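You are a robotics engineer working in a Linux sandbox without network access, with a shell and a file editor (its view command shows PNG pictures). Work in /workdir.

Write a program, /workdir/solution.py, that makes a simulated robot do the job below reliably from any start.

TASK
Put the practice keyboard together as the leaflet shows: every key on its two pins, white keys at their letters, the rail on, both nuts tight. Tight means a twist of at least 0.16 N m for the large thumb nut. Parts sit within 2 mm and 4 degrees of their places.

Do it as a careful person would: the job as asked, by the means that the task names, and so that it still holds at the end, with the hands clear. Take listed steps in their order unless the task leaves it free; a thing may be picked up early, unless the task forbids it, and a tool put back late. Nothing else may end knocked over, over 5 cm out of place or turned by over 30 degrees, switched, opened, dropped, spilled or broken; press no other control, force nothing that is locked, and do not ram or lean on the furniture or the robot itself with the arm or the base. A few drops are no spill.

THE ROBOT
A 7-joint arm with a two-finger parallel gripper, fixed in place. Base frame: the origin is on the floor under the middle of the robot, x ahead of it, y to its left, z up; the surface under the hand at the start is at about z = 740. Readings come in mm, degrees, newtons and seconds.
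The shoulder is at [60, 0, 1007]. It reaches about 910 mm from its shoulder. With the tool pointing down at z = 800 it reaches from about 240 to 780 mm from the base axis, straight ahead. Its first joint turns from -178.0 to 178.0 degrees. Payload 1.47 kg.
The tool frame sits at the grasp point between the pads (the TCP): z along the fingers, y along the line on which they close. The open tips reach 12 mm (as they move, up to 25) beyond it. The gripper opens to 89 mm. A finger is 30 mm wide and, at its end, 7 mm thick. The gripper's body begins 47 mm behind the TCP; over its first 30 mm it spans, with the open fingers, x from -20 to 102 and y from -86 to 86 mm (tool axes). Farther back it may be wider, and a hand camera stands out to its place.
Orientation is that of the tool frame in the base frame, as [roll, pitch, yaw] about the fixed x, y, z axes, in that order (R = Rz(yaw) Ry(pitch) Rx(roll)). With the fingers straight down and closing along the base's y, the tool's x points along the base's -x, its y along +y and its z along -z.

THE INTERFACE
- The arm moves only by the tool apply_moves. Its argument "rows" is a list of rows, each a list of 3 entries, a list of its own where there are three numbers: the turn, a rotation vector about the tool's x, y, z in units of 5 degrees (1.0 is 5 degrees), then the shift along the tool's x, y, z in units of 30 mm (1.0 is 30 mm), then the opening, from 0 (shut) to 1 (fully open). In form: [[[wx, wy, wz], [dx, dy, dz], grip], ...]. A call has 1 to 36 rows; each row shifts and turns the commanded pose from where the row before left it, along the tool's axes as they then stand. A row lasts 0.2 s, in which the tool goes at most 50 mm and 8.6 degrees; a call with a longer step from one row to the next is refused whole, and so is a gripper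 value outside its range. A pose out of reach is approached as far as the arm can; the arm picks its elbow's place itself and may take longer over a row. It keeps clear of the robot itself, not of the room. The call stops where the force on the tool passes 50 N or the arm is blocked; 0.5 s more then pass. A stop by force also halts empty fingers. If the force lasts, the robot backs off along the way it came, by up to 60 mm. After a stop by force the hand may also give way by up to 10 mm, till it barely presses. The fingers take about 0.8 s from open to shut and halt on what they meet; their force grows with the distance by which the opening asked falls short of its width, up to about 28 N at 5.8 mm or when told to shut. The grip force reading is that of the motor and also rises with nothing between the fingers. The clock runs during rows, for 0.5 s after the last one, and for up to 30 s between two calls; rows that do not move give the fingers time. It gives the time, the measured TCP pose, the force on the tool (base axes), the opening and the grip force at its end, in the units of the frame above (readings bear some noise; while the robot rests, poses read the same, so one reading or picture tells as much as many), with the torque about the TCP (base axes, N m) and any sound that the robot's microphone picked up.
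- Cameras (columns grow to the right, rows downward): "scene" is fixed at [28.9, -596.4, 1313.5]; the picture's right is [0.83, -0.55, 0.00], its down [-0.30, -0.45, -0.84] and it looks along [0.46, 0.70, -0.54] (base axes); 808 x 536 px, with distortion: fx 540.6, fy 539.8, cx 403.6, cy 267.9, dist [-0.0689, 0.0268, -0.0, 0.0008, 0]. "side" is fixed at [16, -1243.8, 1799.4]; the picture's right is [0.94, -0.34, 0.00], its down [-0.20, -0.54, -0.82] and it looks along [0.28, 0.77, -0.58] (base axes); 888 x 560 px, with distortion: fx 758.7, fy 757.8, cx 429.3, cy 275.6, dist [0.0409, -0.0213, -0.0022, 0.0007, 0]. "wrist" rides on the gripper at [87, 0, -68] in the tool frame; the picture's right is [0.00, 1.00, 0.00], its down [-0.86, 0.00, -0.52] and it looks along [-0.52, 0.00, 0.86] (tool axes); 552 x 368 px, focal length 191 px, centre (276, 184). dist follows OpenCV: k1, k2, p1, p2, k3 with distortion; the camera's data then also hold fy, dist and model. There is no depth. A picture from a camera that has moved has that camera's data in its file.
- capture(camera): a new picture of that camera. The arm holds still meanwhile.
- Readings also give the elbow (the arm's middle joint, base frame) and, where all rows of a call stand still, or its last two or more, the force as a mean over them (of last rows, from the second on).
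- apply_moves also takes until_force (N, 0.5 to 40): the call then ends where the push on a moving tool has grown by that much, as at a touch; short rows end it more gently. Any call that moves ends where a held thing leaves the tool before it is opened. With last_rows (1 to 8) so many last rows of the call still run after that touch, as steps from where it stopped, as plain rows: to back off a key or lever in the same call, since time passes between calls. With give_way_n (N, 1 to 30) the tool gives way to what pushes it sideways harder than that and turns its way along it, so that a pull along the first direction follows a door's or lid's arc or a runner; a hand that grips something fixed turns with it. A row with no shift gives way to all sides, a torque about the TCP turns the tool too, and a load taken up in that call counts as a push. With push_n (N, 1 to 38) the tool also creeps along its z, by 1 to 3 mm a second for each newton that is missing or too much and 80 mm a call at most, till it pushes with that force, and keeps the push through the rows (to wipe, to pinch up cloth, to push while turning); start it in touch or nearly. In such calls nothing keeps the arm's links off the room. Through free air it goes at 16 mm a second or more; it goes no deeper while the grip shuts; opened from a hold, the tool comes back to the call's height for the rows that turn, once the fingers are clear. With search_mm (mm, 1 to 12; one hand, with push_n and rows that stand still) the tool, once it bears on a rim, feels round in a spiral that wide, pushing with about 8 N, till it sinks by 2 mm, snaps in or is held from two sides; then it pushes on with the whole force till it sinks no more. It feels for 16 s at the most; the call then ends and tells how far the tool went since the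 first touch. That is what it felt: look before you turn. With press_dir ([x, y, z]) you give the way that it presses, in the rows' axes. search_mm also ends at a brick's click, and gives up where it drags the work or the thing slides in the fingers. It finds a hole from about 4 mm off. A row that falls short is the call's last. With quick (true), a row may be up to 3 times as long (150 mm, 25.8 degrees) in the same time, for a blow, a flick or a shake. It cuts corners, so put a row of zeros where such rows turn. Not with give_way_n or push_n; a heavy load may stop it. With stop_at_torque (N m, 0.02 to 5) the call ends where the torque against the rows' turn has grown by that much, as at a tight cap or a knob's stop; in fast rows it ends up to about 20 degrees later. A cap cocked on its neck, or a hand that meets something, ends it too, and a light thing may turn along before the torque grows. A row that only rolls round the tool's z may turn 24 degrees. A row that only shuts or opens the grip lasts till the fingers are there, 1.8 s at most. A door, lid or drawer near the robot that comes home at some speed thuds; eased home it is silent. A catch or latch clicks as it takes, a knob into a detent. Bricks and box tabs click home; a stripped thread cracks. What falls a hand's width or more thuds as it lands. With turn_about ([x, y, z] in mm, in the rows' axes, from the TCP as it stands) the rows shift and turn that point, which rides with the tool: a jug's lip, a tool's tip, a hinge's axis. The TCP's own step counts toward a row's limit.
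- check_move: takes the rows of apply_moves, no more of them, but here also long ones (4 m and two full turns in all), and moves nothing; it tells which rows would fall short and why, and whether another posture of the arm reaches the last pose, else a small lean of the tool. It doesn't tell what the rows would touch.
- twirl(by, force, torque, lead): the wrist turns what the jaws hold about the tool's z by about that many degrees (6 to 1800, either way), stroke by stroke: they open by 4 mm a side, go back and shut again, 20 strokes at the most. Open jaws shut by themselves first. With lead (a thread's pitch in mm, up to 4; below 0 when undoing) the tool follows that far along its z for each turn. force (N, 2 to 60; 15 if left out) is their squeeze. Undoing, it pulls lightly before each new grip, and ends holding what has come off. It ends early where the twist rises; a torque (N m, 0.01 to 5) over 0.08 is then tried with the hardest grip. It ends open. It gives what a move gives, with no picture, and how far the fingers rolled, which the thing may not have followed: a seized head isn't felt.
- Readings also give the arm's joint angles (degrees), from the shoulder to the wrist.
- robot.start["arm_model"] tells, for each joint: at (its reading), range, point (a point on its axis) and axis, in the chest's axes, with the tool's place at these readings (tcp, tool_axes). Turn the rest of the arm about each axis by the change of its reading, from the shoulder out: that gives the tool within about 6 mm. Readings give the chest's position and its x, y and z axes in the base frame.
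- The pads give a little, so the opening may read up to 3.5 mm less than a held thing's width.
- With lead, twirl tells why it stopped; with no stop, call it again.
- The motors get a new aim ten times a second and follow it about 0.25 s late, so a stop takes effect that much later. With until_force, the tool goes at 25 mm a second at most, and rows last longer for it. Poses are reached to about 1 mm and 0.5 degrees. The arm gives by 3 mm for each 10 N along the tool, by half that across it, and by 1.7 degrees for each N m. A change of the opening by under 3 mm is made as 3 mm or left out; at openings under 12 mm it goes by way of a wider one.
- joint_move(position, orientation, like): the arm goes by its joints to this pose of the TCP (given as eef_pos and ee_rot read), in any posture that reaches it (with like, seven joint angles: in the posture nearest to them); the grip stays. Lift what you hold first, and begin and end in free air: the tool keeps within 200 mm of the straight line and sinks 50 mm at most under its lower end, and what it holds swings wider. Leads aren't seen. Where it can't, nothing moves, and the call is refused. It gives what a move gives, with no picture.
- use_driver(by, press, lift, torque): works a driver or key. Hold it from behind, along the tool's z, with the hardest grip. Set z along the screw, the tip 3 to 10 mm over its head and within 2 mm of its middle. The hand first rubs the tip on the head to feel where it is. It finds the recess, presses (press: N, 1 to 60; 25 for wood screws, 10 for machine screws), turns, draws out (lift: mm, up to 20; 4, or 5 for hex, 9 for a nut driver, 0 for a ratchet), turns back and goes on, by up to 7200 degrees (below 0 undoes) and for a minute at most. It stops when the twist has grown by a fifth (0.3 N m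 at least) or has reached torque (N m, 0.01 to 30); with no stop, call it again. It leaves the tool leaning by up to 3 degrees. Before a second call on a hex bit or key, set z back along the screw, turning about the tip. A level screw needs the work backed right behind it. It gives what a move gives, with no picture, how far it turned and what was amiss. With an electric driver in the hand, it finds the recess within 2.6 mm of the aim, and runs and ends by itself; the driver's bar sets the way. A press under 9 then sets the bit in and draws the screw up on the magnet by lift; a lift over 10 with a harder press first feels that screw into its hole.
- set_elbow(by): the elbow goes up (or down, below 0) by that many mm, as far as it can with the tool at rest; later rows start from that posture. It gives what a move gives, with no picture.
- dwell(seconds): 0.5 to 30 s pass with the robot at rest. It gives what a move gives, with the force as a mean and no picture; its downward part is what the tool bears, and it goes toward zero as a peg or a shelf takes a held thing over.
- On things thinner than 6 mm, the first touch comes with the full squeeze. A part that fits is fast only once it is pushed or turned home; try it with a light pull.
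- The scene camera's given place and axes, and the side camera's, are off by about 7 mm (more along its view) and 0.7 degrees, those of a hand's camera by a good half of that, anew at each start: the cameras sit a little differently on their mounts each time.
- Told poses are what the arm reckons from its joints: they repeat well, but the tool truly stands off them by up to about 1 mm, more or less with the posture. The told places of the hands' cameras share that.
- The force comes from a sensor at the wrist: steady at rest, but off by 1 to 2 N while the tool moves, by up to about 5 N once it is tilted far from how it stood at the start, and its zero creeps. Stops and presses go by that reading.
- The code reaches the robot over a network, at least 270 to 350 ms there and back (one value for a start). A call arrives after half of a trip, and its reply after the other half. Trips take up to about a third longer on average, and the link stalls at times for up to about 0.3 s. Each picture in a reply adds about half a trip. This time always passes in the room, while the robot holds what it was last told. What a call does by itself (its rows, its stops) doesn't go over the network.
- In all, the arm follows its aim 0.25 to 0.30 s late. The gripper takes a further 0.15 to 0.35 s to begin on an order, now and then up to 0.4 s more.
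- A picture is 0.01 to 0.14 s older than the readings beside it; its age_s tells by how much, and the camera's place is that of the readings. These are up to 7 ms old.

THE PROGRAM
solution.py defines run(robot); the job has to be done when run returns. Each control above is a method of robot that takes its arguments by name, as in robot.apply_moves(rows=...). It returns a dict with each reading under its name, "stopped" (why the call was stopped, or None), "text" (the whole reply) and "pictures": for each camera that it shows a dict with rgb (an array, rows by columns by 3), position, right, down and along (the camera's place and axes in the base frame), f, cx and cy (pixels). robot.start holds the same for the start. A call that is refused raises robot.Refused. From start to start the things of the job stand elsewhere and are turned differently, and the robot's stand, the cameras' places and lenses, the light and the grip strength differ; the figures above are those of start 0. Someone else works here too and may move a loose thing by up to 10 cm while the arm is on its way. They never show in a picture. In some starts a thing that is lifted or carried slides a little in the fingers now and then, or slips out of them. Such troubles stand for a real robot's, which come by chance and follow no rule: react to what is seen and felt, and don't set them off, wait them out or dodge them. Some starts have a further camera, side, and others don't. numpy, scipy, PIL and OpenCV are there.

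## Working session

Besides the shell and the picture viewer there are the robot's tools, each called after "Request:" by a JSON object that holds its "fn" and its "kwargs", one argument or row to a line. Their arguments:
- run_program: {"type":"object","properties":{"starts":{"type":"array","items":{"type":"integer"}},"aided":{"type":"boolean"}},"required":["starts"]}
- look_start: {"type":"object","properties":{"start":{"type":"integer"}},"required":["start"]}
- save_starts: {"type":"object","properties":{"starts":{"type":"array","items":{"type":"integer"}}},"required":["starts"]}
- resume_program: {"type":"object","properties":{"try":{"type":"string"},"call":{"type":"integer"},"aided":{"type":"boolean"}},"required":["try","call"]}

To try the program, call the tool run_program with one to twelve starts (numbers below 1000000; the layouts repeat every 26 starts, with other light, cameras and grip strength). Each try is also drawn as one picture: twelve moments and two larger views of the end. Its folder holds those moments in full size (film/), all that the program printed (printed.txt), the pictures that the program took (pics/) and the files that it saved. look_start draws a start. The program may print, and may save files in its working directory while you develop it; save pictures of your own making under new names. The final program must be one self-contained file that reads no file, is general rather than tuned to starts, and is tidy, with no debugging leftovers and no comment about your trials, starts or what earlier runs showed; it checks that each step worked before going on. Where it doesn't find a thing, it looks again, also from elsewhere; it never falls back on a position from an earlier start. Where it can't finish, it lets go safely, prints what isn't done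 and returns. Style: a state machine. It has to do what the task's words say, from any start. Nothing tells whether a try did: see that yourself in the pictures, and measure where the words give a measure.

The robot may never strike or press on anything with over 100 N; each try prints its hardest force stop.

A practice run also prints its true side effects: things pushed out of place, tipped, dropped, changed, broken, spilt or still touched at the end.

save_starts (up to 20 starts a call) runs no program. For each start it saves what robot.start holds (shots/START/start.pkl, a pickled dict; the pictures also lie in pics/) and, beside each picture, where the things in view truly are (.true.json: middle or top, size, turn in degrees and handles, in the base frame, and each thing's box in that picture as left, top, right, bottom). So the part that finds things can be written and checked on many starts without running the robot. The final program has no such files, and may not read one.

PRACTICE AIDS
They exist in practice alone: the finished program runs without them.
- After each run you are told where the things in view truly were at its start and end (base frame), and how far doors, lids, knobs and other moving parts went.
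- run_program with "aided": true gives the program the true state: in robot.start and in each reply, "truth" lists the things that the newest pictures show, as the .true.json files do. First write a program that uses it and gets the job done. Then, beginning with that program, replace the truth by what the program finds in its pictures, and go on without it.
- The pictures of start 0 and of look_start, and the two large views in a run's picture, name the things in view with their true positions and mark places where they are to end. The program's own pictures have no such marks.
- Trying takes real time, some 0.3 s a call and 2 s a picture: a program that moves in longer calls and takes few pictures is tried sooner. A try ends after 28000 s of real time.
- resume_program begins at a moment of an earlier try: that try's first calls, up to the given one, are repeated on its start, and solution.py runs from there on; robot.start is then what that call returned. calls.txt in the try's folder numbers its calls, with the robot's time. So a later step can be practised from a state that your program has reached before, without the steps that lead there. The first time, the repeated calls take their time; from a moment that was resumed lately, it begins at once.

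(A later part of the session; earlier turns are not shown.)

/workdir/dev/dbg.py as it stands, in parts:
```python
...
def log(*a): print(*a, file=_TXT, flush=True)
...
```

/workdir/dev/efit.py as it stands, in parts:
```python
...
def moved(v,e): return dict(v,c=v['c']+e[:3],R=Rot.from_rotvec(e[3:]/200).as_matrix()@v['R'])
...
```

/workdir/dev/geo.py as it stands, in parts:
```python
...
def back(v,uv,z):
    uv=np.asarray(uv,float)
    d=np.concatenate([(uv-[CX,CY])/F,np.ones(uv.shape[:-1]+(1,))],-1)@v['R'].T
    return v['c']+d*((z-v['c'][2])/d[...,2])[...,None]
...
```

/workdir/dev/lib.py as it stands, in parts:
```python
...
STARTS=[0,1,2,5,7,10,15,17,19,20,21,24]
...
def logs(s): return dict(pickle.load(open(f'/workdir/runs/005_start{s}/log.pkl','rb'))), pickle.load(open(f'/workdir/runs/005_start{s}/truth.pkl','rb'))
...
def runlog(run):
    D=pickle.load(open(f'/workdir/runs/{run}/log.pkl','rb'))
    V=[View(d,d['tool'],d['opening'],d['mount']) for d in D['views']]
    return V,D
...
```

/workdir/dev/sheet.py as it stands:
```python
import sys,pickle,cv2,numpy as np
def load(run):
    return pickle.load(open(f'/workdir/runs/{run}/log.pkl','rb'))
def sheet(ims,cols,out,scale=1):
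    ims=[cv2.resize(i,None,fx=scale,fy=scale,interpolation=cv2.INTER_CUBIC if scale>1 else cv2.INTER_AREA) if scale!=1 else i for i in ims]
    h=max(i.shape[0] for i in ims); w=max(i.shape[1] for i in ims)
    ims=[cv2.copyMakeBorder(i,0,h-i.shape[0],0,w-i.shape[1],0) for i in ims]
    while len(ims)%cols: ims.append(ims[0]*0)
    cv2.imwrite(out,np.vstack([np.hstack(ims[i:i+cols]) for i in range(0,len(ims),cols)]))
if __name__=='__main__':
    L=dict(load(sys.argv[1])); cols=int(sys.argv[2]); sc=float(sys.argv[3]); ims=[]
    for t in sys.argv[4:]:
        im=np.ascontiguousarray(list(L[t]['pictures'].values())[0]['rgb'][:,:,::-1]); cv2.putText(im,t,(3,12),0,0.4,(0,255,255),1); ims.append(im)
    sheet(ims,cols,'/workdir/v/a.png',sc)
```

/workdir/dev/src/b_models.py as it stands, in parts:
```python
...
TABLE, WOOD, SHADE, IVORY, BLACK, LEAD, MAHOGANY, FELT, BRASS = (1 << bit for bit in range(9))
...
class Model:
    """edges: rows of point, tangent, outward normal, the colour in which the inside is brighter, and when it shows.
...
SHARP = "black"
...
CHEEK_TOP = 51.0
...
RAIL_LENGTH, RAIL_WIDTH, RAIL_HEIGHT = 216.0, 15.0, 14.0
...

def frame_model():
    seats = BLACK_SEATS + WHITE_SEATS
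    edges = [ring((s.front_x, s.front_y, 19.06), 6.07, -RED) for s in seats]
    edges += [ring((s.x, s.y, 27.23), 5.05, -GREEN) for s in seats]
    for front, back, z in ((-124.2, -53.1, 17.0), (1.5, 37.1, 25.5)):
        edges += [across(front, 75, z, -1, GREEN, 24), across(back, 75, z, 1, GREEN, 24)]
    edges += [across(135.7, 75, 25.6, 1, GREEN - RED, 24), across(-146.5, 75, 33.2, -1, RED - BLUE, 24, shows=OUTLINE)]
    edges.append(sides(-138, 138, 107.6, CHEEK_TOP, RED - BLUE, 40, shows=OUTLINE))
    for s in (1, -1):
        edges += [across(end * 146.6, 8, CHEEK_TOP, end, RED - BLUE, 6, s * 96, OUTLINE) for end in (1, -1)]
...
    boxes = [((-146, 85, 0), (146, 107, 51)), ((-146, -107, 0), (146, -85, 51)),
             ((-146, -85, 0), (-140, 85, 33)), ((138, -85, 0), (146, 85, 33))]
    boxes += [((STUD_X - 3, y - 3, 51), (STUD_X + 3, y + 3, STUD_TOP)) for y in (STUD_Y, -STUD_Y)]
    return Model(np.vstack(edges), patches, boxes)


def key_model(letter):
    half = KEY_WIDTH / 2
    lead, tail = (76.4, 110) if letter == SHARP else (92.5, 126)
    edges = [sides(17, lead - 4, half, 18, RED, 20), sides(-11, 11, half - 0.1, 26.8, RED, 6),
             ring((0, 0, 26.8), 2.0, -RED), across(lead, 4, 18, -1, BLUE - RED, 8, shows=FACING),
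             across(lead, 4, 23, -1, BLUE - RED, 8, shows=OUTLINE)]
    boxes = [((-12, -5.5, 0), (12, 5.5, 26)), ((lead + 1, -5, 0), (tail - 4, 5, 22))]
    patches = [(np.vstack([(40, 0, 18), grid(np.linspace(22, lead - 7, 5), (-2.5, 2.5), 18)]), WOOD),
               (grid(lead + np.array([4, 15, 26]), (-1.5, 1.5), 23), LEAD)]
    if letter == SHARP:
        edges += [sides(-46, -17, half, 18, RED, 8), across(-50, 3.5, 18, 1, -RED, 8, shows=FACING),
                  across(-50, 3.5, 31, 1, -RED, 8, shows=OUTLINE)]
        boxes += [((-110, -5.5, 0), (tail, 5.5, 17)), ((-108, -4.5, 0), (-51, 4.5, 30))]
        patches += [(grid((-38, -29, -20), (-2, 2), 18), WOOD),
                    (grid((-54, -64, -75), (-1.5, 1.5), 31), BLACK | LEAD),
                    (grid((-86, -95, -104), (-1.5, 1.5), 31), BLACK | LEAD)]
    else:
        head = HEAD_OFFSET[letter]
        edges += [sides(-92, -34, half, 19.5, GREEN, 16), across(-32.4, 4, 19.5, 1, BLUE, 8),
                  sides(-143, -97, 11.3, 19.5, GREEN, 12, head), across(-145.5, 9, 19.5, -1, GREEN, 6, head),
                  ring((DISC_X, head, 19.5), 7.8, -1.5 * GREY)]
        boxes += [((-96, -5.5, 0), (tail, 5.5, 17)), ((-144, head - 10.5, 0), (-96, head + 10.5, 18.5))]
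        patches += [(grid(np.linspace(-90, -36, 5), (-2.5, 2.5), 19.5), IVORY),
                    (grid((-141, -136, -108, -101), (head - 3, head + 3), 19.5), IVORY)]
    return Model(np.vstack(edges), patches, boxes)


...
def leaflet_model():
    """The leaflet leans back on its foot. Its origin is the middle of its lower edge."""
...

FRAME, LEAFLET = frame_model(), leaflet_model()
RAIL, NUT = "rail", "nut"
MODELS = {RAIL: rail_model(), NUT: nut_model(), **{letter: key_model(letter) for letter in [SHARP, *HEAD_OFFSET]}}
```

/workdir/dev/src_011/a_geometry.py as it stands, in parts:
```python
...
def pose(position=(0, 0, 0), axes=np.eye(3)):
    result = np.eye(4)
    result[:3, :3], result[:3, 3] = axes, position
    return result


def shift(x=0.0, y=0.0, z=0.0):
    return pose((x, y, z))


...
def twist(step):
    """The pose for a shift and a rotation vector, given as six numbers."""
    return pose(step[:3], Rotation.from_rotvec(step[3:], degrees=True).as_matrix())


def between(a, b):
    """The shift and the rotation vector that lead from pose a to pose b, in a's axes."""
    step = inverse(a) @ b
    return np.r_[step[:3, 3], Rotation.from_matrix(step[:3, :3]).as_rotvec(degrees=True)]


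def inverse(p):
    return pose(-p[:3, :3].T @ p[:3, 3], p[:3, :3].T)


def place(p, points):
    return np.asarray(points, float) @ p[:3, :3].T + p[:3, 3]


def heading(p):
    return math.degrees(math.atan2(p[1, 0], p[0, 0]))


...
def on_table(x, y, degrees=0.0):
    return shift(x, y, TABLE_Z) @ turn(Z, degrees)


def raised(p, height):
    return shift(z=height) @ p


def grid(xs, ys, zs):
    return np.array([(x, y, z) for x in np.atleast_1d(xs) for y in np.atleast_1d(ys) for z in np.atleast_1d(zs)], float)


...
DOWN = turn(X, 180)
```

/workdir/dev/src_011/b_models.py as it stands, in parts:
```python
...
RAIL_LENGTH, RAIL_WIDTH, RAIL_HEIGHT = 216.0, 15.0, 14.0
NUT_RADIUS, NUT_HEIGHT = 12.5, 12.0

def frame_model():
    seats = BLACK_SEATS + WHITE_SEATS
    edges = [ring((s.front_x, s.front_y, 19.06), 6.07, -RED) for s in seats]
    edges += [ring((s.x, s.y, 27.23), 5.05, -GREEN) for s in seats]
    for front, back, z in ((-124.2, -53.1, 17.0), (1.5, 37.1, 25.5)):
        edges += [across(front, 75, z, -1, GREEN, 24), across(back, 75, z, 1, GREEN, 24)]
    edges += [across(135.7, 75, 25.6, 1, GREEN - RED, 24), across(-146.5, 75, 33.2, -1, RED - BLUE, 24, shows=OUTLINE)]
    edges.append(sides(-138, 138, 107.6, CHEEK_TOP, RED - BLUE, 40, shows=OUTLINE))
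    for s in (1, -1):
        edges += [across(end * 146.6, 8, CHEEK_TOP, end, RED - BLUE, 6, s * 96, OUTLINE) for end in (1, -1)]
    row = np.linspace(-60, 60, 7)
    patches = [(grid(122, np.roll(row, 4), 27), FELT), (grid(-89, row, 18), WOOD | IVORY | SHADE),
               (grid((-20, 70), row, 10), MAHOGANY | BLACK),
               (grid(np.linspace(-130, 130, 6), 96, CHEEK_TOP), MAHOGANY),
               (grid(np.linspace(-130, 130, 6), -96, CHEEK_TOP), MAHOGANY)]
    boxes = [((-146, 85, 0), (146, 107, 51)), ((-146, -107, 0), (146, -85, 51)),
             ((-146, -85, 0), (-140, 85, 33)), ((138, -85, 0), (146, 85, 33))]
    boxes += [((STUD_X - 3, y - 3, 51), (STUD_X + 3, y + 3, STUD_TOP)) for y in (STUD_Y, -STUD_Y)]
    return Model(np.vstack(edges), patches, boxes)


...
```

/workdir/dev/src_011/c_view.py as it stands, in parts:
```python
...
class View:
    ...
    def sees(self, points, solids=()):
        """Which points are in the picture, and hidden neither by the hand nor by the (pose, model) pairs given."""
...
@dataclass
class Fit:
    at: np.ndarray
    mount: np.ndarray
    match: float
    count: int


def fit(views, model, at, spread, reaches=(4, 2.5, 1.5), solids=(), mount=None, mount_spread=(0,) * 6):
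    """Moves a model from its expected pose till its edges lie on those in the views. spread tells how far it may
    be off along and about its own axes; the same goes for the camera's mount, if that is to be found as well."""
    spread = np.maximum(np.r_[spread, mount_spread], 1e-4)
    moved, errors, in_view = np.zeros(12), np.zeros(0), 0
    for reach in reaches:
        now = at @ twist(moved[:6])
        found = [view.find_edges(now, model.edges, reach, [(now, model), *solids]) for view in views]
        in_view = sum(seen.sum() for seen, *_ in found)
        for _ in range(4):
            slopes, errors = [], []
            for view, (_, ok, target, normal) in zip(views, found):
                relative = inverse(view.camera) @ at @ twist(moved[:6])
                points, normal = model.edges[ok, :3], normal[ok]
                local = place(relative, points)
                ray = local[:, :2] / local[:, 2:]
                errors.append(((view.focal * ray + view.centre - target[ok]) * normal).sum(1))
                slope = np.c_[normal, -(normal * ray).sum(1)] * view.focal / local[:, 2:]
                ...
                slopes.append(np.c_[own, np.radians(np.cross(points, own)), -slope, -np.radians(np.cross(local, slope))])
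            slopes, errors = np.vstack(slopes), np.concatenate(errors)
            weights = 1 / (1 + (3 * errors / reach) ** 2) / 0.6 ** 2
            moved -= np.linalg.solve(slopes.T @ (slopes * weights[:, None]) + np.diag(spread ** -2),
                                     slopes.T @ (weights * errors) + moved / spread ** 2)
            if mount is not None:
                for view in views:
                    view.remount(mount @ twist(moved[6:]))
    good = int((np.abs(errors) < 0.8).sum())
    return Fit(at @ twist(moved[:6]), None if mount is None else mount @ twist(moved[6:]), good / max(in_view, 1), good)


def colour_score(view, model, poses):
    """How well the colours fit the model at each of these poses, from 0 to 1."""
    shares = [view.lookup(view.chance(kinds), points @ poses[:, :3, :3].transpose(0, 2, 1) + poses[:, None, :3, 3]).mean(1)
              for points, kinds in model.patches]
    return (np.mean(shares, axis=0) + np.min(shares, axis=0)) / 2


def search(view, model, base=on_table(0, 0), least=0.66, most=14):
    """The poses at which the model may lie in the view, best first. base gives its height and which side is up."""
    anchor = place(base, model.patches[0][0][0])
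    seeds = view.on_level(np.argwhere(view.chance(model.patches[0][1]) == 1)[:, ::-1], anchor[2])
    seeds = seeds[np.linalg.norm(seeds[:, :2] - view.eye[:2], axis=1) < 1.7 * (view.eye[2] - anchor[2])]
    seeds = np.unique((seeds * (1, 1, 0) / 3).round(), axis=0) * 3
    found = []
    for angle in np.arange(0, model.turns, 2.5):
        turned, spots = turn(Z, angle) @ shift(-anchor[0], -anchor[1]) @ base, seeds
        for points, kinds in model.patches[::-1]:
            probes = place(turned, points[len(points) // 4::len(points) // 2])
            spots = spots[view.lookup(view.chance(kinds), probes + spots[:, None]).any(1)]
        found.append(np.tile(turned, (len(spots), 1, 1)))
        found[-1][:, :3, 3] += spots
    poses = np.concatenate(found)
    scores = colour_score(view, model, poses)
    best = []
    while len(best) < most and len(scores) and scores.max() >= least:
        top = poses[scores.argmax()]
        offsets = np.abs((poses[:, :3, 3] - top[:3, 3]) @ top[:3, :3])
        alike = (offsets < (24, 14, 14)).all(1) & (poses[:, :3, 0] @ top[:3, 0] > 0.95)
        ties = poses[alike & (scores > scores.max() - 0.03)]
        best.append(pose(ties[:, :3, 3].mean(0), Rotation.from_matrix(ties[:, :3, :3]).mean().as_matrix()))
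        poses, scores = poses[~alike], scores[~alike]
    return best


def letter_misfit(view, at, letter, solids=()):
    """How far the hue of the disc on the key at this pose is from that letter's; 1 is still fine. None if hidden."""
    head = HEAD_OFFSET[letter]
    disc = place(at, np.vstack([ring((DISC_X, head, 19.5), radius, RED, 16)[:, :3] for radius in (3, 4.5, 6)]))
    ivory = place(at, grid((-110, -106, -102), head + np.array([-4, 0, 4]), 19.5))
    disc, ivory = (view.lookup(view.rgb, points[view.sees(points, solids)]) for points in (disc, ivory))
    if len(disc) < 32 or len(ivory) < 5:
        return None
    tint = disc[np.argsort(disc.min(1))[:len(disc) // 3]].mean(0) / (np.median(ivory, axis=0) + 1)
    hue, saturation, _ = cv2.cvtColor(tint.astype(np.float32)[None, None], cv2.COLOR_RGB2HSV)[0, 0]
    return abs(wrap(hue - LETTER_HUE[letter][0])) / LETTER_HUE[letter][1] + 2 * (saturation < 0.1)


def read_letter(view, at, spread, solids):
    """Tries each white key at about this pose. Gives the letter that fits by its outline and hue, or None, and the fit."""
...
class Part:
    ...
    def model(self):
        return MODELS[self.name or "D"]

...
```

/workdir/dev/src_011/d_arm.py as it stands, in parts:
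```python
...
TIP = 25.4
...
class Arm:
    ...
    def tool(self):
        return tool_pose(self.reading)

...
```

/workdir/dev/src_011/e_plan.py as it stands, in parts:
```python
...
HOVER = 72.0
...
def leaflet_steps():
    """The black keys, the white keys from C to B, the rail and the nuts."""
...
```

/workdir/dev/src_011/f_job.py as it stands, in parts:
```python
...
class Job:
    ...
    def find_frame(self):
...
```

```bash
cd /workdir/dev && cp -r src src_011 && python - <<'E'
import re
def sub(f,a,b,n=1):
    s=open('src/'+f).read(); assert s.count(a)>=1,(f,a); open('src/'+f,'w').write(s.replace(a,b) if n==0 else s.replace(a,b,n))
# models
sub('b_models.py','NUT_RADIUS, NUT_HEIGHT = 12.5, 12.0','NUT_RADIUS, NUT_HEIGHT, NUT_BORE, NUT_LEAD = 12.5, 12.0, 6.0, 1.0')
sub('b_models.py','''    row = np.linspace(-60, 60, 7)
    patches = [(grid(122, np.roll(row, 4), 27), FELT), (grid(-89, row, 18), WOOD | IVORY | SHADE),
               (grid((-20, 70), row, 10), MAHOGANY | BLACK),
               (grid(np.linspace(-130, 130, 6), 96, CHEEK_TOP), MAHOGANY),
               (grid(np.linspace(-130, 130, 6), -96, CHEEK_TOP), MAHOGANY)]
''','''    row, length = np.linspace(-60, 60, 7), np.roll(np.linspace(-135, 135, 7), 4)
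    patches = [(grid(length, s * 96, CHEEK_TOP), MAHOGANY) for s in (1, -1)]
    patches += [(grid(122, row, 35), FELT | LEAD | BLACK), (grid(-100, row, 28), ~(TABLE | FELT)),
                (grid(length, (-140, 140), 25), ~MAHOGANY), (grid((-172, 172), (-96, 96), 25), ~MAHOGANY)]
''')
E
cat > y1.py <<'E'
from lib import *
import time
for s in STARTS:
    L,T=logs(s)
    k=list(L)
    if s==0: print(k)
    break
for run in ('011_start0','011_start10','011_start13','011_start16'):
    V,D=runlog(run); F=D['frame']
    idx=[i for i,v in enumerate(V) if v.tool[2,3]>900 and v.sees(place(F,grid((-130,130),(-96,96),51))).sum()>=3]
    for i in idx:
        t=time.time(); c=search(V[i],FRAME,most=3)
        print(run,i,round(V[i].tool[2,3]),[ (between(F,a)[[0,1,5]].round().astype(int).tolist(), round(colour_score(V[i],FRAME,a[None])[0],2)) for a in c], round(time.time()-t,1))
E
python y1.py
```

```text
['high', 'c3', 'c0', 'c1', 'c2', 's0', 's1', 's2', 's3', 'a0', 'a1', 'a2', 'a3']
011_start0 0 1080 [([-7, 9, -179], np.float32(0.94)), ([2, 0, 0], np.float32(0.91)), ([-34, 2, 2], np.float32(0.89))] 5.7
011_start0 1 960 [([-3, -5, -179], np.float32(0.92)), ([0, -3, 1], np.float32(0.92)), ([-3, 5, -180], np.float32(0.92))] 1.9
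011_start0 6 1050 [([-3, -1, -180], np.float32(0.98)), ([1, 0, 1], np.float32(0.98)), ([-4, 9, 180], np.float32(0.96))] 4.0
011_start0 7 1011 [([4, 2, 0], np.float32(0.83)), ([-3, 2, -179], np.float32(0.79)), ([-21, 1, 1], np.float32(0.76))] 2.5
011_start0 9 1009 [([6, 5, -1], np.float32(0.88)), ([-6, 9, -1], np.float32(0.83)), ([-1, 4, 179], np.float32(0.83))] 3.4
011_start0 69 1120 [([-4, 1, 1], np.float32(1.0)), ([-5, 11, 1], np.float32(1.0)), ([-25, 2, 180], np.float32(0.53))] 4.2
011_start0 70 1081 [([-2, 12, -2], np.float32(0.81)), ([-27, 13, 180], np.float32(0.81)), ([40, -2, -179], np.float32(0.79))] 2.3
011_start0 71 1082 [([-3, 0, 0], np.float32(0.9)), ([5, 15, -1], np.float32(0.69)), ([-22, 0, -178], np.float32(0.6))] 2.1
011_start0 72 1079 [([10, -1, -3], np.float32(0.82)), ([41, 2, 180], np.float32(0.79)), ([20, 11, 1], np.float32(0.79))] 3.7
011_start0 73 1078 [([3, 6, 0], np.float32(1.0)), ([7, -14, 8], np.float32(0.81)), ([-24, 5, 179], np.float32(0.86))] 4.1
011_start10 1 961 [([-6, 3, -1], np.float32(0.92)), ([-7, 1, 179], np.float32(0.92)), ([-7, 11, -1], np.float32(0.92))] 2.1
011_start10 6 1050 [([0, 0, 0], np.float32(1.0)), ([-2, 1, -180], np.float32(1.0)), ([-29, 1, -4], np.float32(0.82))] 5.1
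011_start10 7 1010 [([12, -2, -2], np.float32(0.71)), ([8, 6, -1], np.float32(0.64)), ([-2, -4, -179], np.float32(0.83))] 3.6
011_start10 9 1010 [([9, -2, 1], np.float32(0.64)), ([-1, 6, 179], np.float32(0.83)), ([-13, -9, -103], np.float32(0.83))] 5.0
011_start10 67 1000 [([-5, -2, 0], np.float32(0.89)), ([-56, 1, -180], np.float32(0.66)), ([-25, -7, -179], np.float32(0.84))] 2.6
011_start10 70 1000 [([-5, -3, 0], np.float32(0.89)), ([-52, -3, 180], np.float32(0.72)), ([-24, -12, 180], np.float32(0.82))] 2.9
011_start10 73 1000 [([-5, -3, 0], np.float32(0.89)), ([-24, 9, 180], np.float32(0.87)), ([-54, 1, 179], np.float32(0.59))] 3.0
011_start13 0 1080 [([-13, 8, -180], np.float32(0.82)), ([-9, 9, -4], np.float32(0.82)), ([-42, -8, 4], np.float32(0.85))] 7.5
011_start13 1 960 [([-6, 8, -180], np.float32(0.92)), ([-3, 10, 1], np.float32(0.92)), ([-7, -3, -179], np.float32(0.9))] 2.9
011_start13 6 1049 [([-2, 3, 180], np.float32(0.98)), ([0, 3, 0], np.float32(0.98)), ([-39, 0, 0], np.float32(0.83))] 5.0
011_start13 7 1010 [([1, -4, 1], np.float32(0.88)), ([-3, -1, -179], np.float32(0.83)), ([-23, -12, 92], np.float32(0.8))] 4.6
011_start13 9 1010 [([7, 2, -1], np.float32(0.81)), ([-121, -2, -178], np.float32(0.78)), ([10, -15, -4], np.float32(0.76))] 5.2
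011_start13 55 1000 [([1, -4, -1], np.float32(0.82)), ([-24, 8, 179], np.float32(0.88)), ([-73, -3, -174], np.float32(0.86))] 3.2
011_start13 56 1120 [([1, -3, -1], np.float32(0.83)), ([-85, -5, -176], np.float32(0.8)), ([-124, -7, -175], np.float32(0.89))] 6.2
011_start13 57 1080 [([14, 1, -1], np.float32(0.6)), ([-132, 8, 179], np.float32(0.78)), ([-103, 9, 177], np.float32(0.78))] 4.5
011_start13 58 1079 [([22, -7, -1], np.float32(0.89)), ([-73, -8, -179], np.float32(0.89)), ([-113, -7, -179], np.float32(0.84))] 3.5
011_start13 59 1080 [([-75, -6, -178], np.float32(0.82)), ([17, -4, -4], np.float32(0.83)), ([-134, 1, -180], np.float32(0.78))] 5.3
011_start13 60 1081 [([8, -6, -11], np.float32(0.56)), ([-20, 3, -66], np.float32(0.59)), ([6, 12, -2], np.float32(0.77))] 5.6
011_start13 61 1010 [([-3, -3, -1], np.float32(0.83)), ([-72, -3, -176], np.float32(0.8)), ([-107, -5, -175], np.float32(0.87))] 3.7
011_start13 62 970 [([1, 0, 1], np.float32(0.73)), ([-60, -4, -175], np.float32(0.81)), ([-61, 6, -171], np.float32(0.66))] 3.6
011_start13 64 970 [([-5, -1, 1], np.float32(0.88)), ([-103, -11, -174], np.float32(0.68)), ([22, 2, 0], np.float32(0.79))] 3.1
011_start13 66 1050 [([0, -4, -1], np.float32(0.83)), ([-78, -4, -176], np.float32(0.69)), ([-115, -5, -175], np.float32(0.83))] 4.2
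011_start13 67 1010 [([22, -2, -6], np.float32(0.87)), ([-5, -1, 1], np.float32(0.73)), ([-28, -5, -176], np.float32(0.78))] 3.7
011_start13 69 1010 [([6, -2, -4], np.float32(0.79)), ([-126, 7, 176], np.float32(0.77)), ([-111, 4, 176], np.float32(0.79))] 4.9
011_start13 71 1120 [([2, -3, -2], np.float32(0.83)), ([-124, -8, -174], np.float32(0.85)), ([-24, 8, 179], np.float32(0.89))] 5.7
011_start13 72 1079 [([9, 6, 1], np.float32(0.56)), ([-109, 7, 178], np.float32(0.76)), ([-135, 6, 179], np.float32(0.78))] 4.3
011_start13 73 1079 [([-73, -9, -179], np.float32(0.87)), ([-119, -9, -176], np.float32(0.78)), ([6, 2, 2], np.float32(0.71))] 3.5
011_start13 74 1080 [([-77, -3, -178], np.float32(0.83)), ([-130, 4, 178], np.float32(0.79)), ([-78, -11, -176], np.float32(0.82))] 7.0
011_start13 75 1080 [([5, 7, -1], np.float32(0.72)), ([-3, 5, -179], np.float32(0.69)), ([-27, 17, -72], np.float32(0.53))] 7.4
011_start13 76 1010 [([-3, -4, 0], np.float32(0.83)), ([-71, -4, -176], np.float32(0.8)), ([-25, 8, -179], np.float32(0.89))] 4.4
011_start13 77 970 [([-2, -2, 0], np.float32(0.82)), ([-60, -4, -175], np.float32(0.81)), ([-60, 6, -172], np.float32(0.67))] 3.6
011_start13 79 970 [([0, 4, -4], np.float32(0.62)), ([8, -11, -7], np.float32(0.62)), ([-104, -6, -174], np.float32(0.7))] 4.6
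011_start16 0 1080 [([-46, 3, 0], np.float32(0.84)), ([-69, -10, 1], np.float32(0.87)), ([-72, 8, -2], np.float32(0.84))] 7.6
011_start16 1 960 [([-8, 6, 0], np.float32(0.92)), ([-8, 7, -180], np.float32(0.9)), ([-38, -1, 3], np.float32(0.9))] 3.2
011_start16 6 1050 [([-34, 1, 3], np.float32(0.96)), ([-69, -2, 3], np.float32(0.81)), ([-35, -1, -177], np.float32(0.9))] 6.1
011_start16 7 1009 [([4, -2, 0], np.float32(0.78)), ([8, 6, -1], np.float32(0.45)), ([-86, 6, 176], np.float32(0.76))] 5.1
011_start16 9 1010 [([5, -1, -1], np.float32(0.81)), ([-30, 5, -5], np.float32(0.8)), ([1, 4, 178], np.float32(0.81))] 5.1
011_start16 49 1120 [([8, 3, 0], np.float32(0.92)), ([-45, -6, -180], np.float32(0.96)), ([-49, 10, -179], np.float32(0.92))] 9.7
011_start16 50 1080 [([-92, 8, 179], np.float32(0.81)), ([-35, 8, 179], np.float32(0.72)), ([-88, -6, -177], np.float32(0.78))] 5.2
011_start16 51 1080 [([-32, -3, -177], np.float32(0.77)), ([-1, -1, -1], np.float32(0.79)), ([42, 9, -180], np.float32(0.9))] 5.3
011_start16 52 1080 [([-89, -5, -176], np.float32(0.62)), ([-34, -3, -178], np.float32(0.73)), ([7, -1, 0], np.float32(0.77))] 4.2
011_start16 53 1081 [([-32, 4, -180], np.float32(0.87)), ([-84, 6, 178], np.float32(0.81)), ([45, -5, -178], np.float32(0.89))] 3.8
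011_start16 54 1010 [([-23, -9, -180], np.float32(0.98)), ([-5, 6, 0], np.float32(0.96)), ([-74, -2, -175], np.float32(0.8))] 4.0
011_start16 55 970 [([6, 7, 3], np.float32(0.83)), ([16, 18, 1], np.float32(0.51)), ([-86, 27, 168], np.float32(0.82))] 4.1
011_start16 57 970 [([2, 0, -1], np.float32(0.9)), ([19, -10, 1], np.float32(0.77)), ([-3, -9, -2], np.float32(0.84))] 3.4
011_start16 59 1049 [([-73, -3, 178], np.float32(0.96)), ([-33, -2, -177], np.float32(0.96)), ([-101, -4, -174], np.float32(0.76))] 4.6
011_start16 60 1010 [([7, 6, 1], np.float32(0.74)), ([1, -9, 0], np.float32(0.77)), ([39, 14, -178], np.float32(0.69))] 3.6
011_start16 62 1010 [([6, -1, -2], np.float32(0.78)), ([45, -1, -180], np.float32(0.65)), ([-8, -7, -5], np.float32(0.69))] 3.6
011_start16 64 1120 [([5, 3, -1], np.float32(0.85)), ([-51, 2, -178], np.float32(0.86)), ([-75, -1, -178], np.float32(0.8))] 6.3
011_start16 65 1079 [([-92, 8, 178], np.float32(0.78)), ([-33, 8, 178], np.float32(0.73)), ([-32, 17, 179], np.float32(0.77))] 3.3
011_start16 66 1079 [([-1, 12, 0], np.float32(0.86)), ([-31, -3, -178], np.float32(0.84)), ([4, -6, 0], np.float32(0.75))] 4.0
011_start16 67 1080 [([-50, -4, -174], np.float32(0.79)), ([-89, -7, -177], np.float32(0.72)), ([-80, -3, -179], np.float32(0.79))] 3.7
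011_start16 68 1081 [([-34, 7, -180], np.float32(0.92)), ([20, -2, -1], np.float32(0.53)), ([-90, 6, 175], np.float32(0.79))] 3.7
011_start16 69 1010 [([-24, -2, -179], np.float32(0.98)), ([-23, 6, -180], np.float32(0.96)), ([-71, -1, -177], np.float32(0.87))] 3.6
011_start16 70 970 [([3, 3, 4], np.float32(0.81)), ([2, 14, 4], np.float32(0.78)), ([-93, 30, 165], np.float32(0.78))] 5.1
011_start16 72 970 [([0, 0, -1], np.float32(0.89)), ([0, -11, -2], np.float32(0.79)), ([24, -6, 2], np.float32(0.8))] 5.5
```

```bash
cd /workdir/dev && cp src_011/b_models.py src/b_models.py && cat > ed.py <<'E'
def sub(f,a,b,n=1):
    s=open('/workdir/dev/src/'+f).read(); assert s.count(a)>=1,(f,a); open('/workdir/dev/src/'+f,'w').write(s.replace(a,b) if n==0 else s.replace(a,b,n))
def cut(f,a,b,new):
    "replace from marker a up to (not including) marker b"
    s=open('/workdir/dev/src/'+f).read(); i=s.index(a); j=s.index(b,i) if b else len(s); open('/workdir/dev/src/'+f,'w').write(s[:i]+new+s[j:])
E
python - <<'E'
from ed import *
sub('b_models.py','NUT_RADIUS, NUT_HEIGHT = 12.5, 12.0','NUT_RADIUS, NUT_HEIGHT, NUT_BORE, NUT_LEAD = 12.5, 12.0, 6.0, 1.0')
sub('b_models.py','''def key_model(letter):''','''def cheeks_model(frame):
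    """The frame as it can be spotted with keys in it: by its cheeks, which look alike from the front and the back."""
    length = np.roll(np.linspace(-138, 138, 7), 4)
    patches = [(grid(length, s * 96, CHEEK_TOP), MAHOGANY) for s in (1, -1)]
    patches += [(grid(length, (-135, 135), 30), ~MAHOGANY)]
    patches += [(grid(s * np.array([162, 170]), (-96, 96), 40), ~MAHOGANY) for s in (1, -1)]
    return Model(frame.edges, patches, frame.boxes)


def key_model(letter):''')
sub('b_models.py','''FRAME, LEAFLET = frame_model(), leaflet_model()
''','''FRAME, LEAFLET = frame_model(), leaflet_model()
CHEEKS = cheeks_model(FRAME)
''')
sub('c_view.py','''def search(view, model, base=on_table(0, 0), least=0.66, most=14):''','''def search(view, model, base=on_table(0, 0), least=0.66, most=14, headings=None):''')
sub('c_view.py','''    for angle in np.arange(0, model.turns, 2.5):''','''    for angle in np.arange(*(headings or (0, model.turns)), 2.5):''')
sub('c_view.py','''def letter_misfit(''','''def find_frame(view, model, headings=None, contents=lambda at: []):
    """The frame's pose in a view, or None. contents gives the solids that hide parts of a frame at a given pose."""
    fits = []
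    for at in search(view, model, most=6, headings=headings):
        rough = fit([view], model, at, (10, 8, 3, 0.3, 0.3, 4), (14, 9, 5), contents(at))
        fits.append(fit([view], model, rough.at, (4, 4, 3, 0.3, 0.3, 1), (5, 3, 1.5), contents(rough.at)))
    best = max(fits, key=lambda found: found.match, default=None)
    return on_table(*best.at[:2, 3], heading(best.at)) if best and best.match > 0.6 else None


def letter_misfit(''')
E
cat > y1.py <<'E'
from lib import *
import time
f=lambda F,a: None if a is None else between(F,a)[[0,1,5]].round(1).tolist()
steps=leaflet_steps()
for run in ('011_start0','011_start10','011_start13','011_start16'):
    V,D=runlog(run); F=D['frame']
    print(run,'first',f(F,find_frame(V[1],FRAME)))
    idx=[i for i,v in enumerate(V) if v.tool[2,3]>900 and v.sees(place(F,grid((-130,130),(-96,96),51))).sum()>=4 and abs(between(F,v.tool)[1])<150][:5]
    out=[]
    for i in idx:
        tr=D['views'][i]['truth'] or []
        n=sum(1 for t in tr if 'frame' not in t['name'] and t['centre'][2]>775 and t['tilt']<20 and 'leaf' not in t['name'])
        h=heading(F)+12
        out.append((i,n,f(F,find_frame(V[i],CHEEKS,(h-35,h+35),lambda at:[(at@s.rest,s.model) for s in steps[:n]]))))
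    print(out)
E
python y1.py
```

```text
011_start0 first [-1.1, -3.2, 0.2]
[(0, 0, [1.0, -0.5, 0.3]), (1, 0, [-1.1, -3.2, 0.2]), (6, 0, [-1.4, 1.6, 0.2]), (69, 13, [-1.6, 1.9, 0.3])]
011_start10 first [-6.8, 3.3, -0.5]
[(1, 0, [-6.8, 3.3, -0.5]), (6, 0, [-1.1, -0.3, 0.0])]
011_start13 first [-3.1, 7.1, 0.3]
[(1, 0, [-3.1, 7.1, 0.3]), (6, 0, [-0.8, -0.3, -0.0]), (56, 6, [-1.4, -0.2, 0.1]), (61, 6, [-0.6, -0.3, 0.1]), (66, 6, [-0.9, -0.0, 0.1])]
011_start16 first [0.0, -2.8, -0.1]
[(0, 0, [0.5, -2.7, -0.1]), (1, 0, [-0.0, -2.8, -0.1]), (6, 0, None), (49, 9, [-0.5, 0.7, 0.2]), (54, 9, None)]
```

```bash
cd /workdir/dev && python - <<'E'
from ed import *
sub('c_view.py','''    for at in search(view, model, most=6, headings=headings):
        rough = fit([view], model, at, (10, 8, 3, 0.3, 0.3, 4), (14, 9, 5), contents(at))''','''    for at, x in product(search(view, model, most=3, headings=headings), (0, -18, 18, -36, 36)):
        rough = fit([view], model, at @ shift(x), (10, 8, 3, 0.3, 0.3, 4), (9, 5), contents(at @ shift(x)))''')
E
time python y1.py
```

```text
011_start0 first [-1.1, -3.2, 0.2]
[(0, 0, [0.9, -0.5, 0.3]), (1, 0, [-1.1, -3.2, 0.2]), (6, 0, [-1.5, 1.6, 0.2]), (69, 13, [-1.6, 1.9, 0.3])]
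011_start10 first [-6.8, 3.3, -0.5]
[(1, 0, [-6.8, 3.3, -0.5]), (6, 0, [-1.1, -0.3, 0.0])]
011_start13 first [-3.1, 7.1, 0.3]
[(1, 0, [-3.1, 7.1, 0.3]), (6, 0, [-0.8, -0.3, -0.0]), (56, 6, [-1.4, -0.2, 0.1]), (61, 6, [-0.7, -0.3, 0.1]), (66, 6, [-0.9, -0.0, 0.1])]
011_start16 first [0.0, -2.8, -0.1]
[(0, 0, [0.5, -2.7, -0.1]), (1, 0, [0.0, -2.8, -0.1]), (6, 0, [-0.6, -0.1, -0.1]), (49, 9, [-0.5, 0.7, 0.2]), (54, 9, [-0.2, 0.8, 0.0])]
real	0m31.737s
user	0m27.584s
sys	0m3.069s
```

```bash
cd /workdir/dev && cat > y2.py <<'E'
from lib import *
import re
steps={s.name:s for s in leaflet_steps()}
for run in ('011_start0','011_start10','011_start13','011_start16'):
    V,D=runlog(run); F=D['frame']; txt=open(f'/workdir/runs/{run}/log.txt').read()
    out=[]
    for m in re.finditer(r'grasp True.*\n\d+ APPROACH (\w+)\n   \[pic (\d+)\]',txt):
        name,i=m[1],int(m[2]); v=V[i]; st=steps[name]
        hold=shift(st.grip_x,0,st.grip_z)@DOWN@shift(z=-TIP)
        at=raised(v.tool,-HOVER)@inverse(hold); at=on_table(*at[:2,3],heading(at))
        f=fit([v],MODELS[name],at,(4,4,0,0,0,3*(name!=NUT)),(8,5,3,1.5),[(F,FRAME)])
        s=f'{name}:{f.match:.2f}/{colour_score(v,MODELS[name],f.at[None])[0]:.2f}'
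        if name not in (RAIL,NUT):
            b=fit([v],MODELS[SHARP],f.at,(2,2,0,0,0,1)); l,w=read_letter(v,f.at,(2,2,0,0,0,1),[(F,FRAME)])
            s+=f'(b{b.match:.2f} {l}{w.match:.2f}'+(f' h{letter_misfit(v,w.at,l):.1f}' if l else '')+')'
        out.append(s)
    print(run,*out)
E
time python y2.py
```

```text
011_start0 black:1.00/0.80(b1.00 G0.59 h0.8) black:1.00/0.80(b1.00 None0.62) black:1.00/0.80(b1.00 None0.51) black:1.00/1.00(b1.00 G0.57 h0.9) black:1.00/0.80(b1.00 None0.56) C:0.99/1.00(b0.83 C0.99 h0.5) D:0.91/1.00(b0.83 D0.91 h0.1) E:0.93/1.00(b0.83 E0.93 h0.6) F:0.99/1.00(b0.83 F0.99 h0.2) G:0.96/1.00(b0.83 G0.96 h0.1) A:1.00/1.00(b0.83 A1.00 h0.2) B:0.91/1.00(b0.83 B0.91 h0.1) rail:0.97/0.86 nut:1.00/1.00 nut:1.00/1.00
011_start10 black:1.00/0.80(b1.00 None0.69) black:1.00/0.80(b1.00 A0.61 h0.7) black:1.00/1.00(b1.00 C0.69 h0.9) black:1.00/1.00(b1.00 A0.62 h0.6) black:1.00/0.80(b1.00 D0.57 h0.6) C:0.91/1.00(b0.83 C0.92 h0.5) D:0.99/1.00(b0.83 D0.98 h0.2) E:0.97/1.00(b0.83 E0.97 h0.6) F:0.94/1.00(b0.83 F0.94 h0.1) G:0.94/1.00(b0.83 G0.93 h0.0) A:0.94/1.00(b0.83 A0.94 h0.0) B:0.95/1.00(b0.83 B0.95 h0.1) rail:0.96/0.71 nut:1.00/1.00 nut:1.00/1.00 nut:1.00/1.00 nut:1.00/1.00 nut:1.00/1.00
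011_start13 black:1.00/0.80(b1.00 A0.59 h0.9) black:0.77/0.30(b0.78 None0.71) black:1.00/0.90(b1.00 None0.56) black:1.00/0.80(b1.00 None0.52) black:1.00/1.00(b1.00 None0.55) C:0.96/0.90(b0.83 C0.96 h0.2) D:0.94/1.00(b0.83 D0.92 h0.3) E:0.96/0.90(b0.83 E0.97 h0.3)
011_start16 black:1.00/0.80(b1.00 None0.46) black:1.00/0.90(b1.00 A0.48 h0.8) black:0.99/0.80(b0.99 None0.56) black:0.97/0.80(b0.97 A0.47 h0.9) black:1.00/0.80(b1.00 A0.48 h1.0) C:0.93/1.00(b0.83 C0.93 h0.1) D:0.97/1.00(b0.83 D0.97 h0.4) E:0.92/1.00(b0.83 E0.92 h0.4) F:1.00/1.00(b0.83 F1.00 h0.2)
real	0m5.368s
user	0m4.568s
sys	0m0.560s
```

```bash
cd /workdir/dev && cat > y3.py <<'E'
from lib import *
import re
for run in ('011_start0','011_start10','011_start13','011_start16'):
    V,D=runlog(run); F=D['frame']; txt=open(f'/workdir/runs/{run}/log.txt').read()
    steps=leaflet_steps(); out=[]
    for k,m in enumerate(re.finditer(r'CHECK (\w+)\n   \[pic (\d+)\]',txt)):
        st=steps[k]; v=V[int(m[2])]
        sol=[(F@s.rest,s.model) for s in steps[:k+1]]
        fr=fit([v],FRAME,F,(1.5,1.5,1,.1,.1,.3),(2.5,1.5),sol)
        rest=fr.at@st.rest
        f=fit([v],st.model,rest,(1.5,1.5,5,1,2,1),(5,3,1.5),[(F,FRAME)]+sol[:-1])
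        d=between(rest,f.at); ends=[place(f.at,(x,0,0))[2]-place(rest,(x,0,0))[2] for x in (-110,110)]
        out.append(f'{st.name[:2]}:F{fr.match:.2f} m{f.match:.2f} xy{d[0]:.1f},{d[1]:.1f} z{ends[0]:.1f},{ends[1]:.1f} |')
    print(run,*out)
E
time python y3.py
```

```text
011_start0 bl:F0.85 m1.00 xy-0.1,-0.2 z0.2,1.2 | bl:F0.85 m0.99 xy-0.4,-0.3 z-0.3,1.1 | bl:F0.81 m1.00 xy-0.1,0.2 z-0.0,1.5 | bl:F0.79 m0.98 xy-0.2,-0.5 z-0.3,1.9 | bl:F0.75 m1.00 xy-0.3,-0.1 z0.1,1.3 | C:F0.87 m1.00 xy-0.5,-0.2 z1.0,-0.4 | D:F0.85 m1.00 xy-0.2,-0.2 z1.0,0.4 | E:F0.83 m0.95 xy-0.1,-0.2 z0.8,0.0 | F:F0.80 m1.00 xy0.2,-0.0 z1.0,-0.1 | G:F0.87 m0.92 xy-0.0,0.1 z1.0,0.1 | A:F0.90 m1.00 xy-0.0,-0.1 z0.8,0.1 | B:F0.96 m1.00 xy-0.1,-0.3 z0.8,-0.2 | ra:F0.98 m0.82 xy-0.5,0.6 z0.1,1.6 | nu:F0.81 m0.13 xy-2.2,2.3 z-1.1,1.3 | nu:F0.94 m1.00 xy-0.3,0.3 z0.8,-1.3 |
011_start10 bl:F0.85 m0.99 xy-0.4,-0.1 z0.0,1.3 | bl:F0.85 m1.00 xy-0.6,0.2 z0.3,1.0 | bl:F0.85 m0.98 xy-0.6,0.1 z0.2,1.1 | bl:F0.77 m1.00 xy-0.3,0.1 z-0.3,2.1 | bl:F0.67 m1.00 xy-0.7,-0.2 z0.4,0.3 | C:F0.83 m0.99 xy-0.2,-0.0 z1.2,-0.8 | D:F0.79 m1.00 xy-0.2,0.2 z1.2,-0.5 | E:F0.83 m0.98 xy0.1,-0.2 z1.0,0.0 | F:F0.82 m1.00 xy0.1,-0.0 z1.1,0.4 | G:F0.88 m0.99 xy-0.2,0.2 z1.3,-0.9 | A:F0.82 m0.99 xy-0.4,-0.1 z1.3,-0.9 | B:F0.91 m0.97 xy0.3,0.0 z1.3,-0.6 | ra:F0.98 m0.88 xy-0.2,-0.2 z-0.1,3.3 | nu:F0.79 m0.27 xy-0.1,0.6 z2.7,0.8 | nu:F0.62 m0.89 xy0.3,-0.3 z6.5,6.3 |
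011_start13 bl:F0.81 m1.00 xy-0.3,-0.2 z-0.4,2.2 | bl:F0.76 m0.39 xy0.9,1.3 z5.9,-1.5 | bl:F0.80 m0.99 xy-0.2,-0.0 z-0.0,2.0 | bl:F0.74 m1.00 xy-0.4,0.1 z0.1,1.4 | bl:F0.63 m1.00 xy-0.7,-0.1 z-0.8,1.7 | C:F0.76 m0.99 xy-0.4,-0.3 z1.2,-0.2 | D:F0.77 m0.12 xy-0.3,0.9 z2.4,6.2 |
011_start16 bl:F0.80 m0.94 xy0.6,0.1 z-0.9,5.3 | bl:F0.74 m0.93 xy0.9,-0.1 z-0.2,6.3 | bl:F0.70 m0.98 xy0.6,-0.1 z0.2,4.3 | bl:F0.66 m1.00 xy0.6,0.1 z0.3,4.4 | bl:F0.65 m0.96 xy0.6,-0.1 z-0.2,5.3 | C:F0.73 m1.00 xy-0.4,-0.5 z1.1,-1.1 | D:F0.68 m1.00 xy0.5,-0.6 z1.6,0.2 | E:F0.58 m1.00 xy0.5,-0.6 z2.1,0.7 | F:F0.62 m1.00 xy0.4,-0.2 z1.7,-0.7 |
real	0m3.368s
user	0m2.207s
sys	0m0.570s
```

```bash
cd /workdir/dev && cat > y4.py <<'E'
from lib import *
import re
rng=np.random.default_rng(0)
def grown(m,g): return Model(m.edges,m.patches,[(np.subtract(l,g),np.add(h,g)) for l,h in m.boxes])
for g in (0,1.5,2.5):
  G={k:grown(m,g) for k,m in MODELS.items()}; good=[];cnt=[];bad=[];err=[]
  for run in ('011_start0','011_start10','011_start13','011_start16'):
    V,D=runlog(run); F=D['frame']; txt=open(f'/workdir/runs/{run}/log.txt').read()
    steps=leaflet_steps()
    for k,m in enumerate(re.finditer(r'PUT_ON (\w+)\n   \[pic (\d+)\]',txt)):
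        if run.endswith('13') and k>0: continue
        st=steps[k]; v=V[int(m[2])]
        held=v.tool@inverse(shift(st.grip_x,0,st.grip_z)@DOWN@shift(z=-TIP))
        f=lambda F:fit([v],FRAME,F,(1.5,1.5,1,.1,.1,.3),(2.5,1.5),[(F@s.rest,G[s.name]) for s in steps[:k]]+[(held,G[st.name])])
        r=f(F); good.append(r.match); cnt.append(r.count); err.append(between(F,r.at)[:3])
        for d in ((8,0),(-15,0),(30,0),(-50,0),(0,12),(0,-24),(20,20)): bad.append(f(F@shift(*d)).match)
  bad=np.array(bad).reshape(-1,7)
  print(g,'good',np.percentile(good,[0,10,50]),'count',np.percentile(cnt,[0,10,50]),'std',np.std(err,0),'bad max',bad.max(0),'med',np.median(bad,0))
E
time python y4.py
```

```text
0 good [0.53 0.63 0.82] count [ 48.   51.9 107. ] std [0.3  0.28 0.34] bad max [0.84 0.81 0.85 0.77 0.42 0.44 0.41] med [0.43 0.48 0.38 0.42 0.18 0.21 0.1 ]
1.5 good [0.56 0.67 0.85] count [45.  48.9 98.5] std [0.31 0.28 0.34] bad max [0.88 0.81 0.87 0.79 0.45 0.36 0.22] med [0.48 0.52 0.43 0.44 0.16 0.18 0.1 ]
2.5 good [0.59 0.67 0.86] count [45.  47.8 87.5] std [0.33 0.28 0.34] bad max [0.88 0.85 0.87 0.8  0.31 0.37 0.23] med [0.54 0.57 0.49 0.47 0.17 0.17 0.09]
real	0m17.968s
user	0m15.986s
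sys	0m0.621s
```

```bash
cd /workdir/dev && python - <<'E'
from ed import *
sub('c_view.py','''class Fit:
    at: np.ndarray
    mount: np.ndarray
    match: float
    count: int
''','''class Fit:
    """match is the share of the edges in view that lie where they should; lengthwise is that share among those that
    tell the model's place along its x."""
    at: np.ndarray
    mount: np.ndarray
    match: float
    lengthwise: float
    count: int
''')
sub('c_view.py','''    moved, errors, in_view = np.zeros(12), np.zeros(0), 0
''','''    moved = np.zeros(12)
''')
sub('c_view.py','''        in_view = sum(seen.sum() for seen, *_ in found)
''','')
sub('c_view.py','''    good = int((np.abs(errors) < 0.8).sum())
    return Fit(at @ twist(moved[:6]), None if mount is None else mount @ twist(moved[6:]), good / max(in_view, 1), good)
''','''    seen, good = (np.concatenate([result[i] for result in found]) for i in (0, 1))
    good[good] = np.abs(errors) < 0.8
    ends = seen & np.tile(np.abs(model.edges[:, 6]) > 0.7, len(views))
    return Fit(at @ twist(moved[:6]), None if mount is None else mount @ twist(moved[6:]),
               good.sum() / max(seen.sum(), 1), good[ends].sum() / max(ends.sum(), 1), good.sum())
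''')
sub('b_models.py','''def key_model(letter):''','''def assembly_model(frame, parts):
    """The frame with the parts, given as (pose, model) pairs, that are on it."""
    edges, boxes = [frame.edges], list(frame.boxes)
    for at, model in parts:
        points, tangents, normals, looks = np.hsplit(model.edges, [3, 6, 9])
        edges.append(np.c_[place(at, points), tangents @ at[:3, :3].T, normals @ at[:3, :3].T, looks])
        boxes += [np.sort(place(at, box), axis=0) for box in model.boxes]
    return Model(np.vstack(edges), frame.patches, boxes)


def key_model(letter):''')
E
cat > y4.py <<'E'
from lib import *
import re
good=[];bad=[];err=[]
for run in ('011_start0','011_start10','011_start13','011_start16'):
    V,D=runlog(run); F=D['frame']; txt=open(f'/workdir/runs/{run}/log.txt').read()
    steps=leaflet_steps(); out=[]
    for k,m in enumerate(re.finditer(r'PUT_ON (\w+)\n   \[pic (\d+)\]',txt)):
        if run.endswith('13') and k>0: continue
        st=steps[k]; v=V[int(m[2])]
        A=assembly_model(FRAME,[(s.rest,s.model) for s in steps[:min(k,13)]])
        held=v.tool@inverse(shift(st.grip_x,0,st.grip_z)@DOWN@shift(z=-TIP))
        f=lambda F:fit([v],A,F,(1.5,1.5,1,.1,.1,.3),(2.5,1.5),[(held,st.model)])
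        r0=fit([v],FRAME,F,(1.5,1.5,1,.1,.1,.3),(2.5,1.5),[(F@s.rest,s.model) for s in steps[:k]]+[(held,st.model)])
        r=f(F); good.append((r.match,r.lengthwise,r.count)); d=between(r0.at@st.rest,r.at@st.rest)[:3]; out.append(f'{st.name[:2]}{d.round(1).tolist()}')
        for d in ((8,0),(-15,0),(30,0),(-50,0),(0,13.7),(0,-24),(20,20)): b=f(F@shift(*d)); bad.append(min(b.match,b.lengthwise))
    print(*out)
bad=np.array(bad).reshape(-1,7)
print('good',np.percentile(good,[0,10,50],axis=0),'bad max',bad.max(0),'med',np.median(bad,0))
E
time python y4.py
```

```text
bl[0.0, 0.0, 0.0] bl[-0.2, -0.0, -0.1] bl[-0.3, 0.1, 0.1] bl[-0.1, 0.3, 0.3] bl[-0.4, -0.0, 0.1] C[-0.4, -0.3, 0.7] D[-0.0, -0.3, 0.7] E[-0.1, -0.2, 0.7] F[-0.1, -0.2, 0.7] G[-0.1, -0.1, 0.7] A[-0.4, 0.0, 0.4] B[-0.2, 0.1, 0.4] ra[-0.3, -0.2, 0.8] nu[0.8, -0.2, 1.7] nu[-0.1, 0.0, 0.8]
bl[0.0, 0.0, 0.0] bl[-0.3, 0.1, -0.1] bl[-0.5, 0.1, 0.1] bl[-0.5, 0.2, 0.3] bl[-0.6, 0.2, 0.3] C[-0.5, -0.2, 0.2] D[-0.1, -0.1, 0.5] E[-0.1, -0.1, 0.8] F[0.2, -0.1, 0.9] G[0.1, 0.0, 1.0] A[-0.3, 0.1, 0.7] B[-0.7, 0.2, 0.7] ra[-0.2, -0.0, 0.9] nu[0.4, -0.0, 1.0] nu[0.3, 0.0, 1.0]
bl[0.0, 0.0, 0.0]
bl[0.0, 0.0, 0.0] bl[-0.1, 0.3, 0.1] bl[0.1, 0.2, 0.6] bl[-0.1, 0.1, 0.3] bl[-0.2, 0.3, 0.7] C[-0.4, -0.4, 0.7] D[-0.0, -0.3, 1.0] E[0.1, -0.2, 1.1] F[-0.3, -0.1, 1.2]
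good [[  0.75   0.69 269.  ]
 [  0.8    0.72 323.  ]
 [  0.87   0.82 583.5 ]] bad max [0.25 0.25 0.19 0.24 0.53 0.36 0.18] med [0.11 0.12 0.11 0.1  0.23 0.24 0.1 ]
real	0m16.638s
user	0m12.691s
sys	0m0.662s
```

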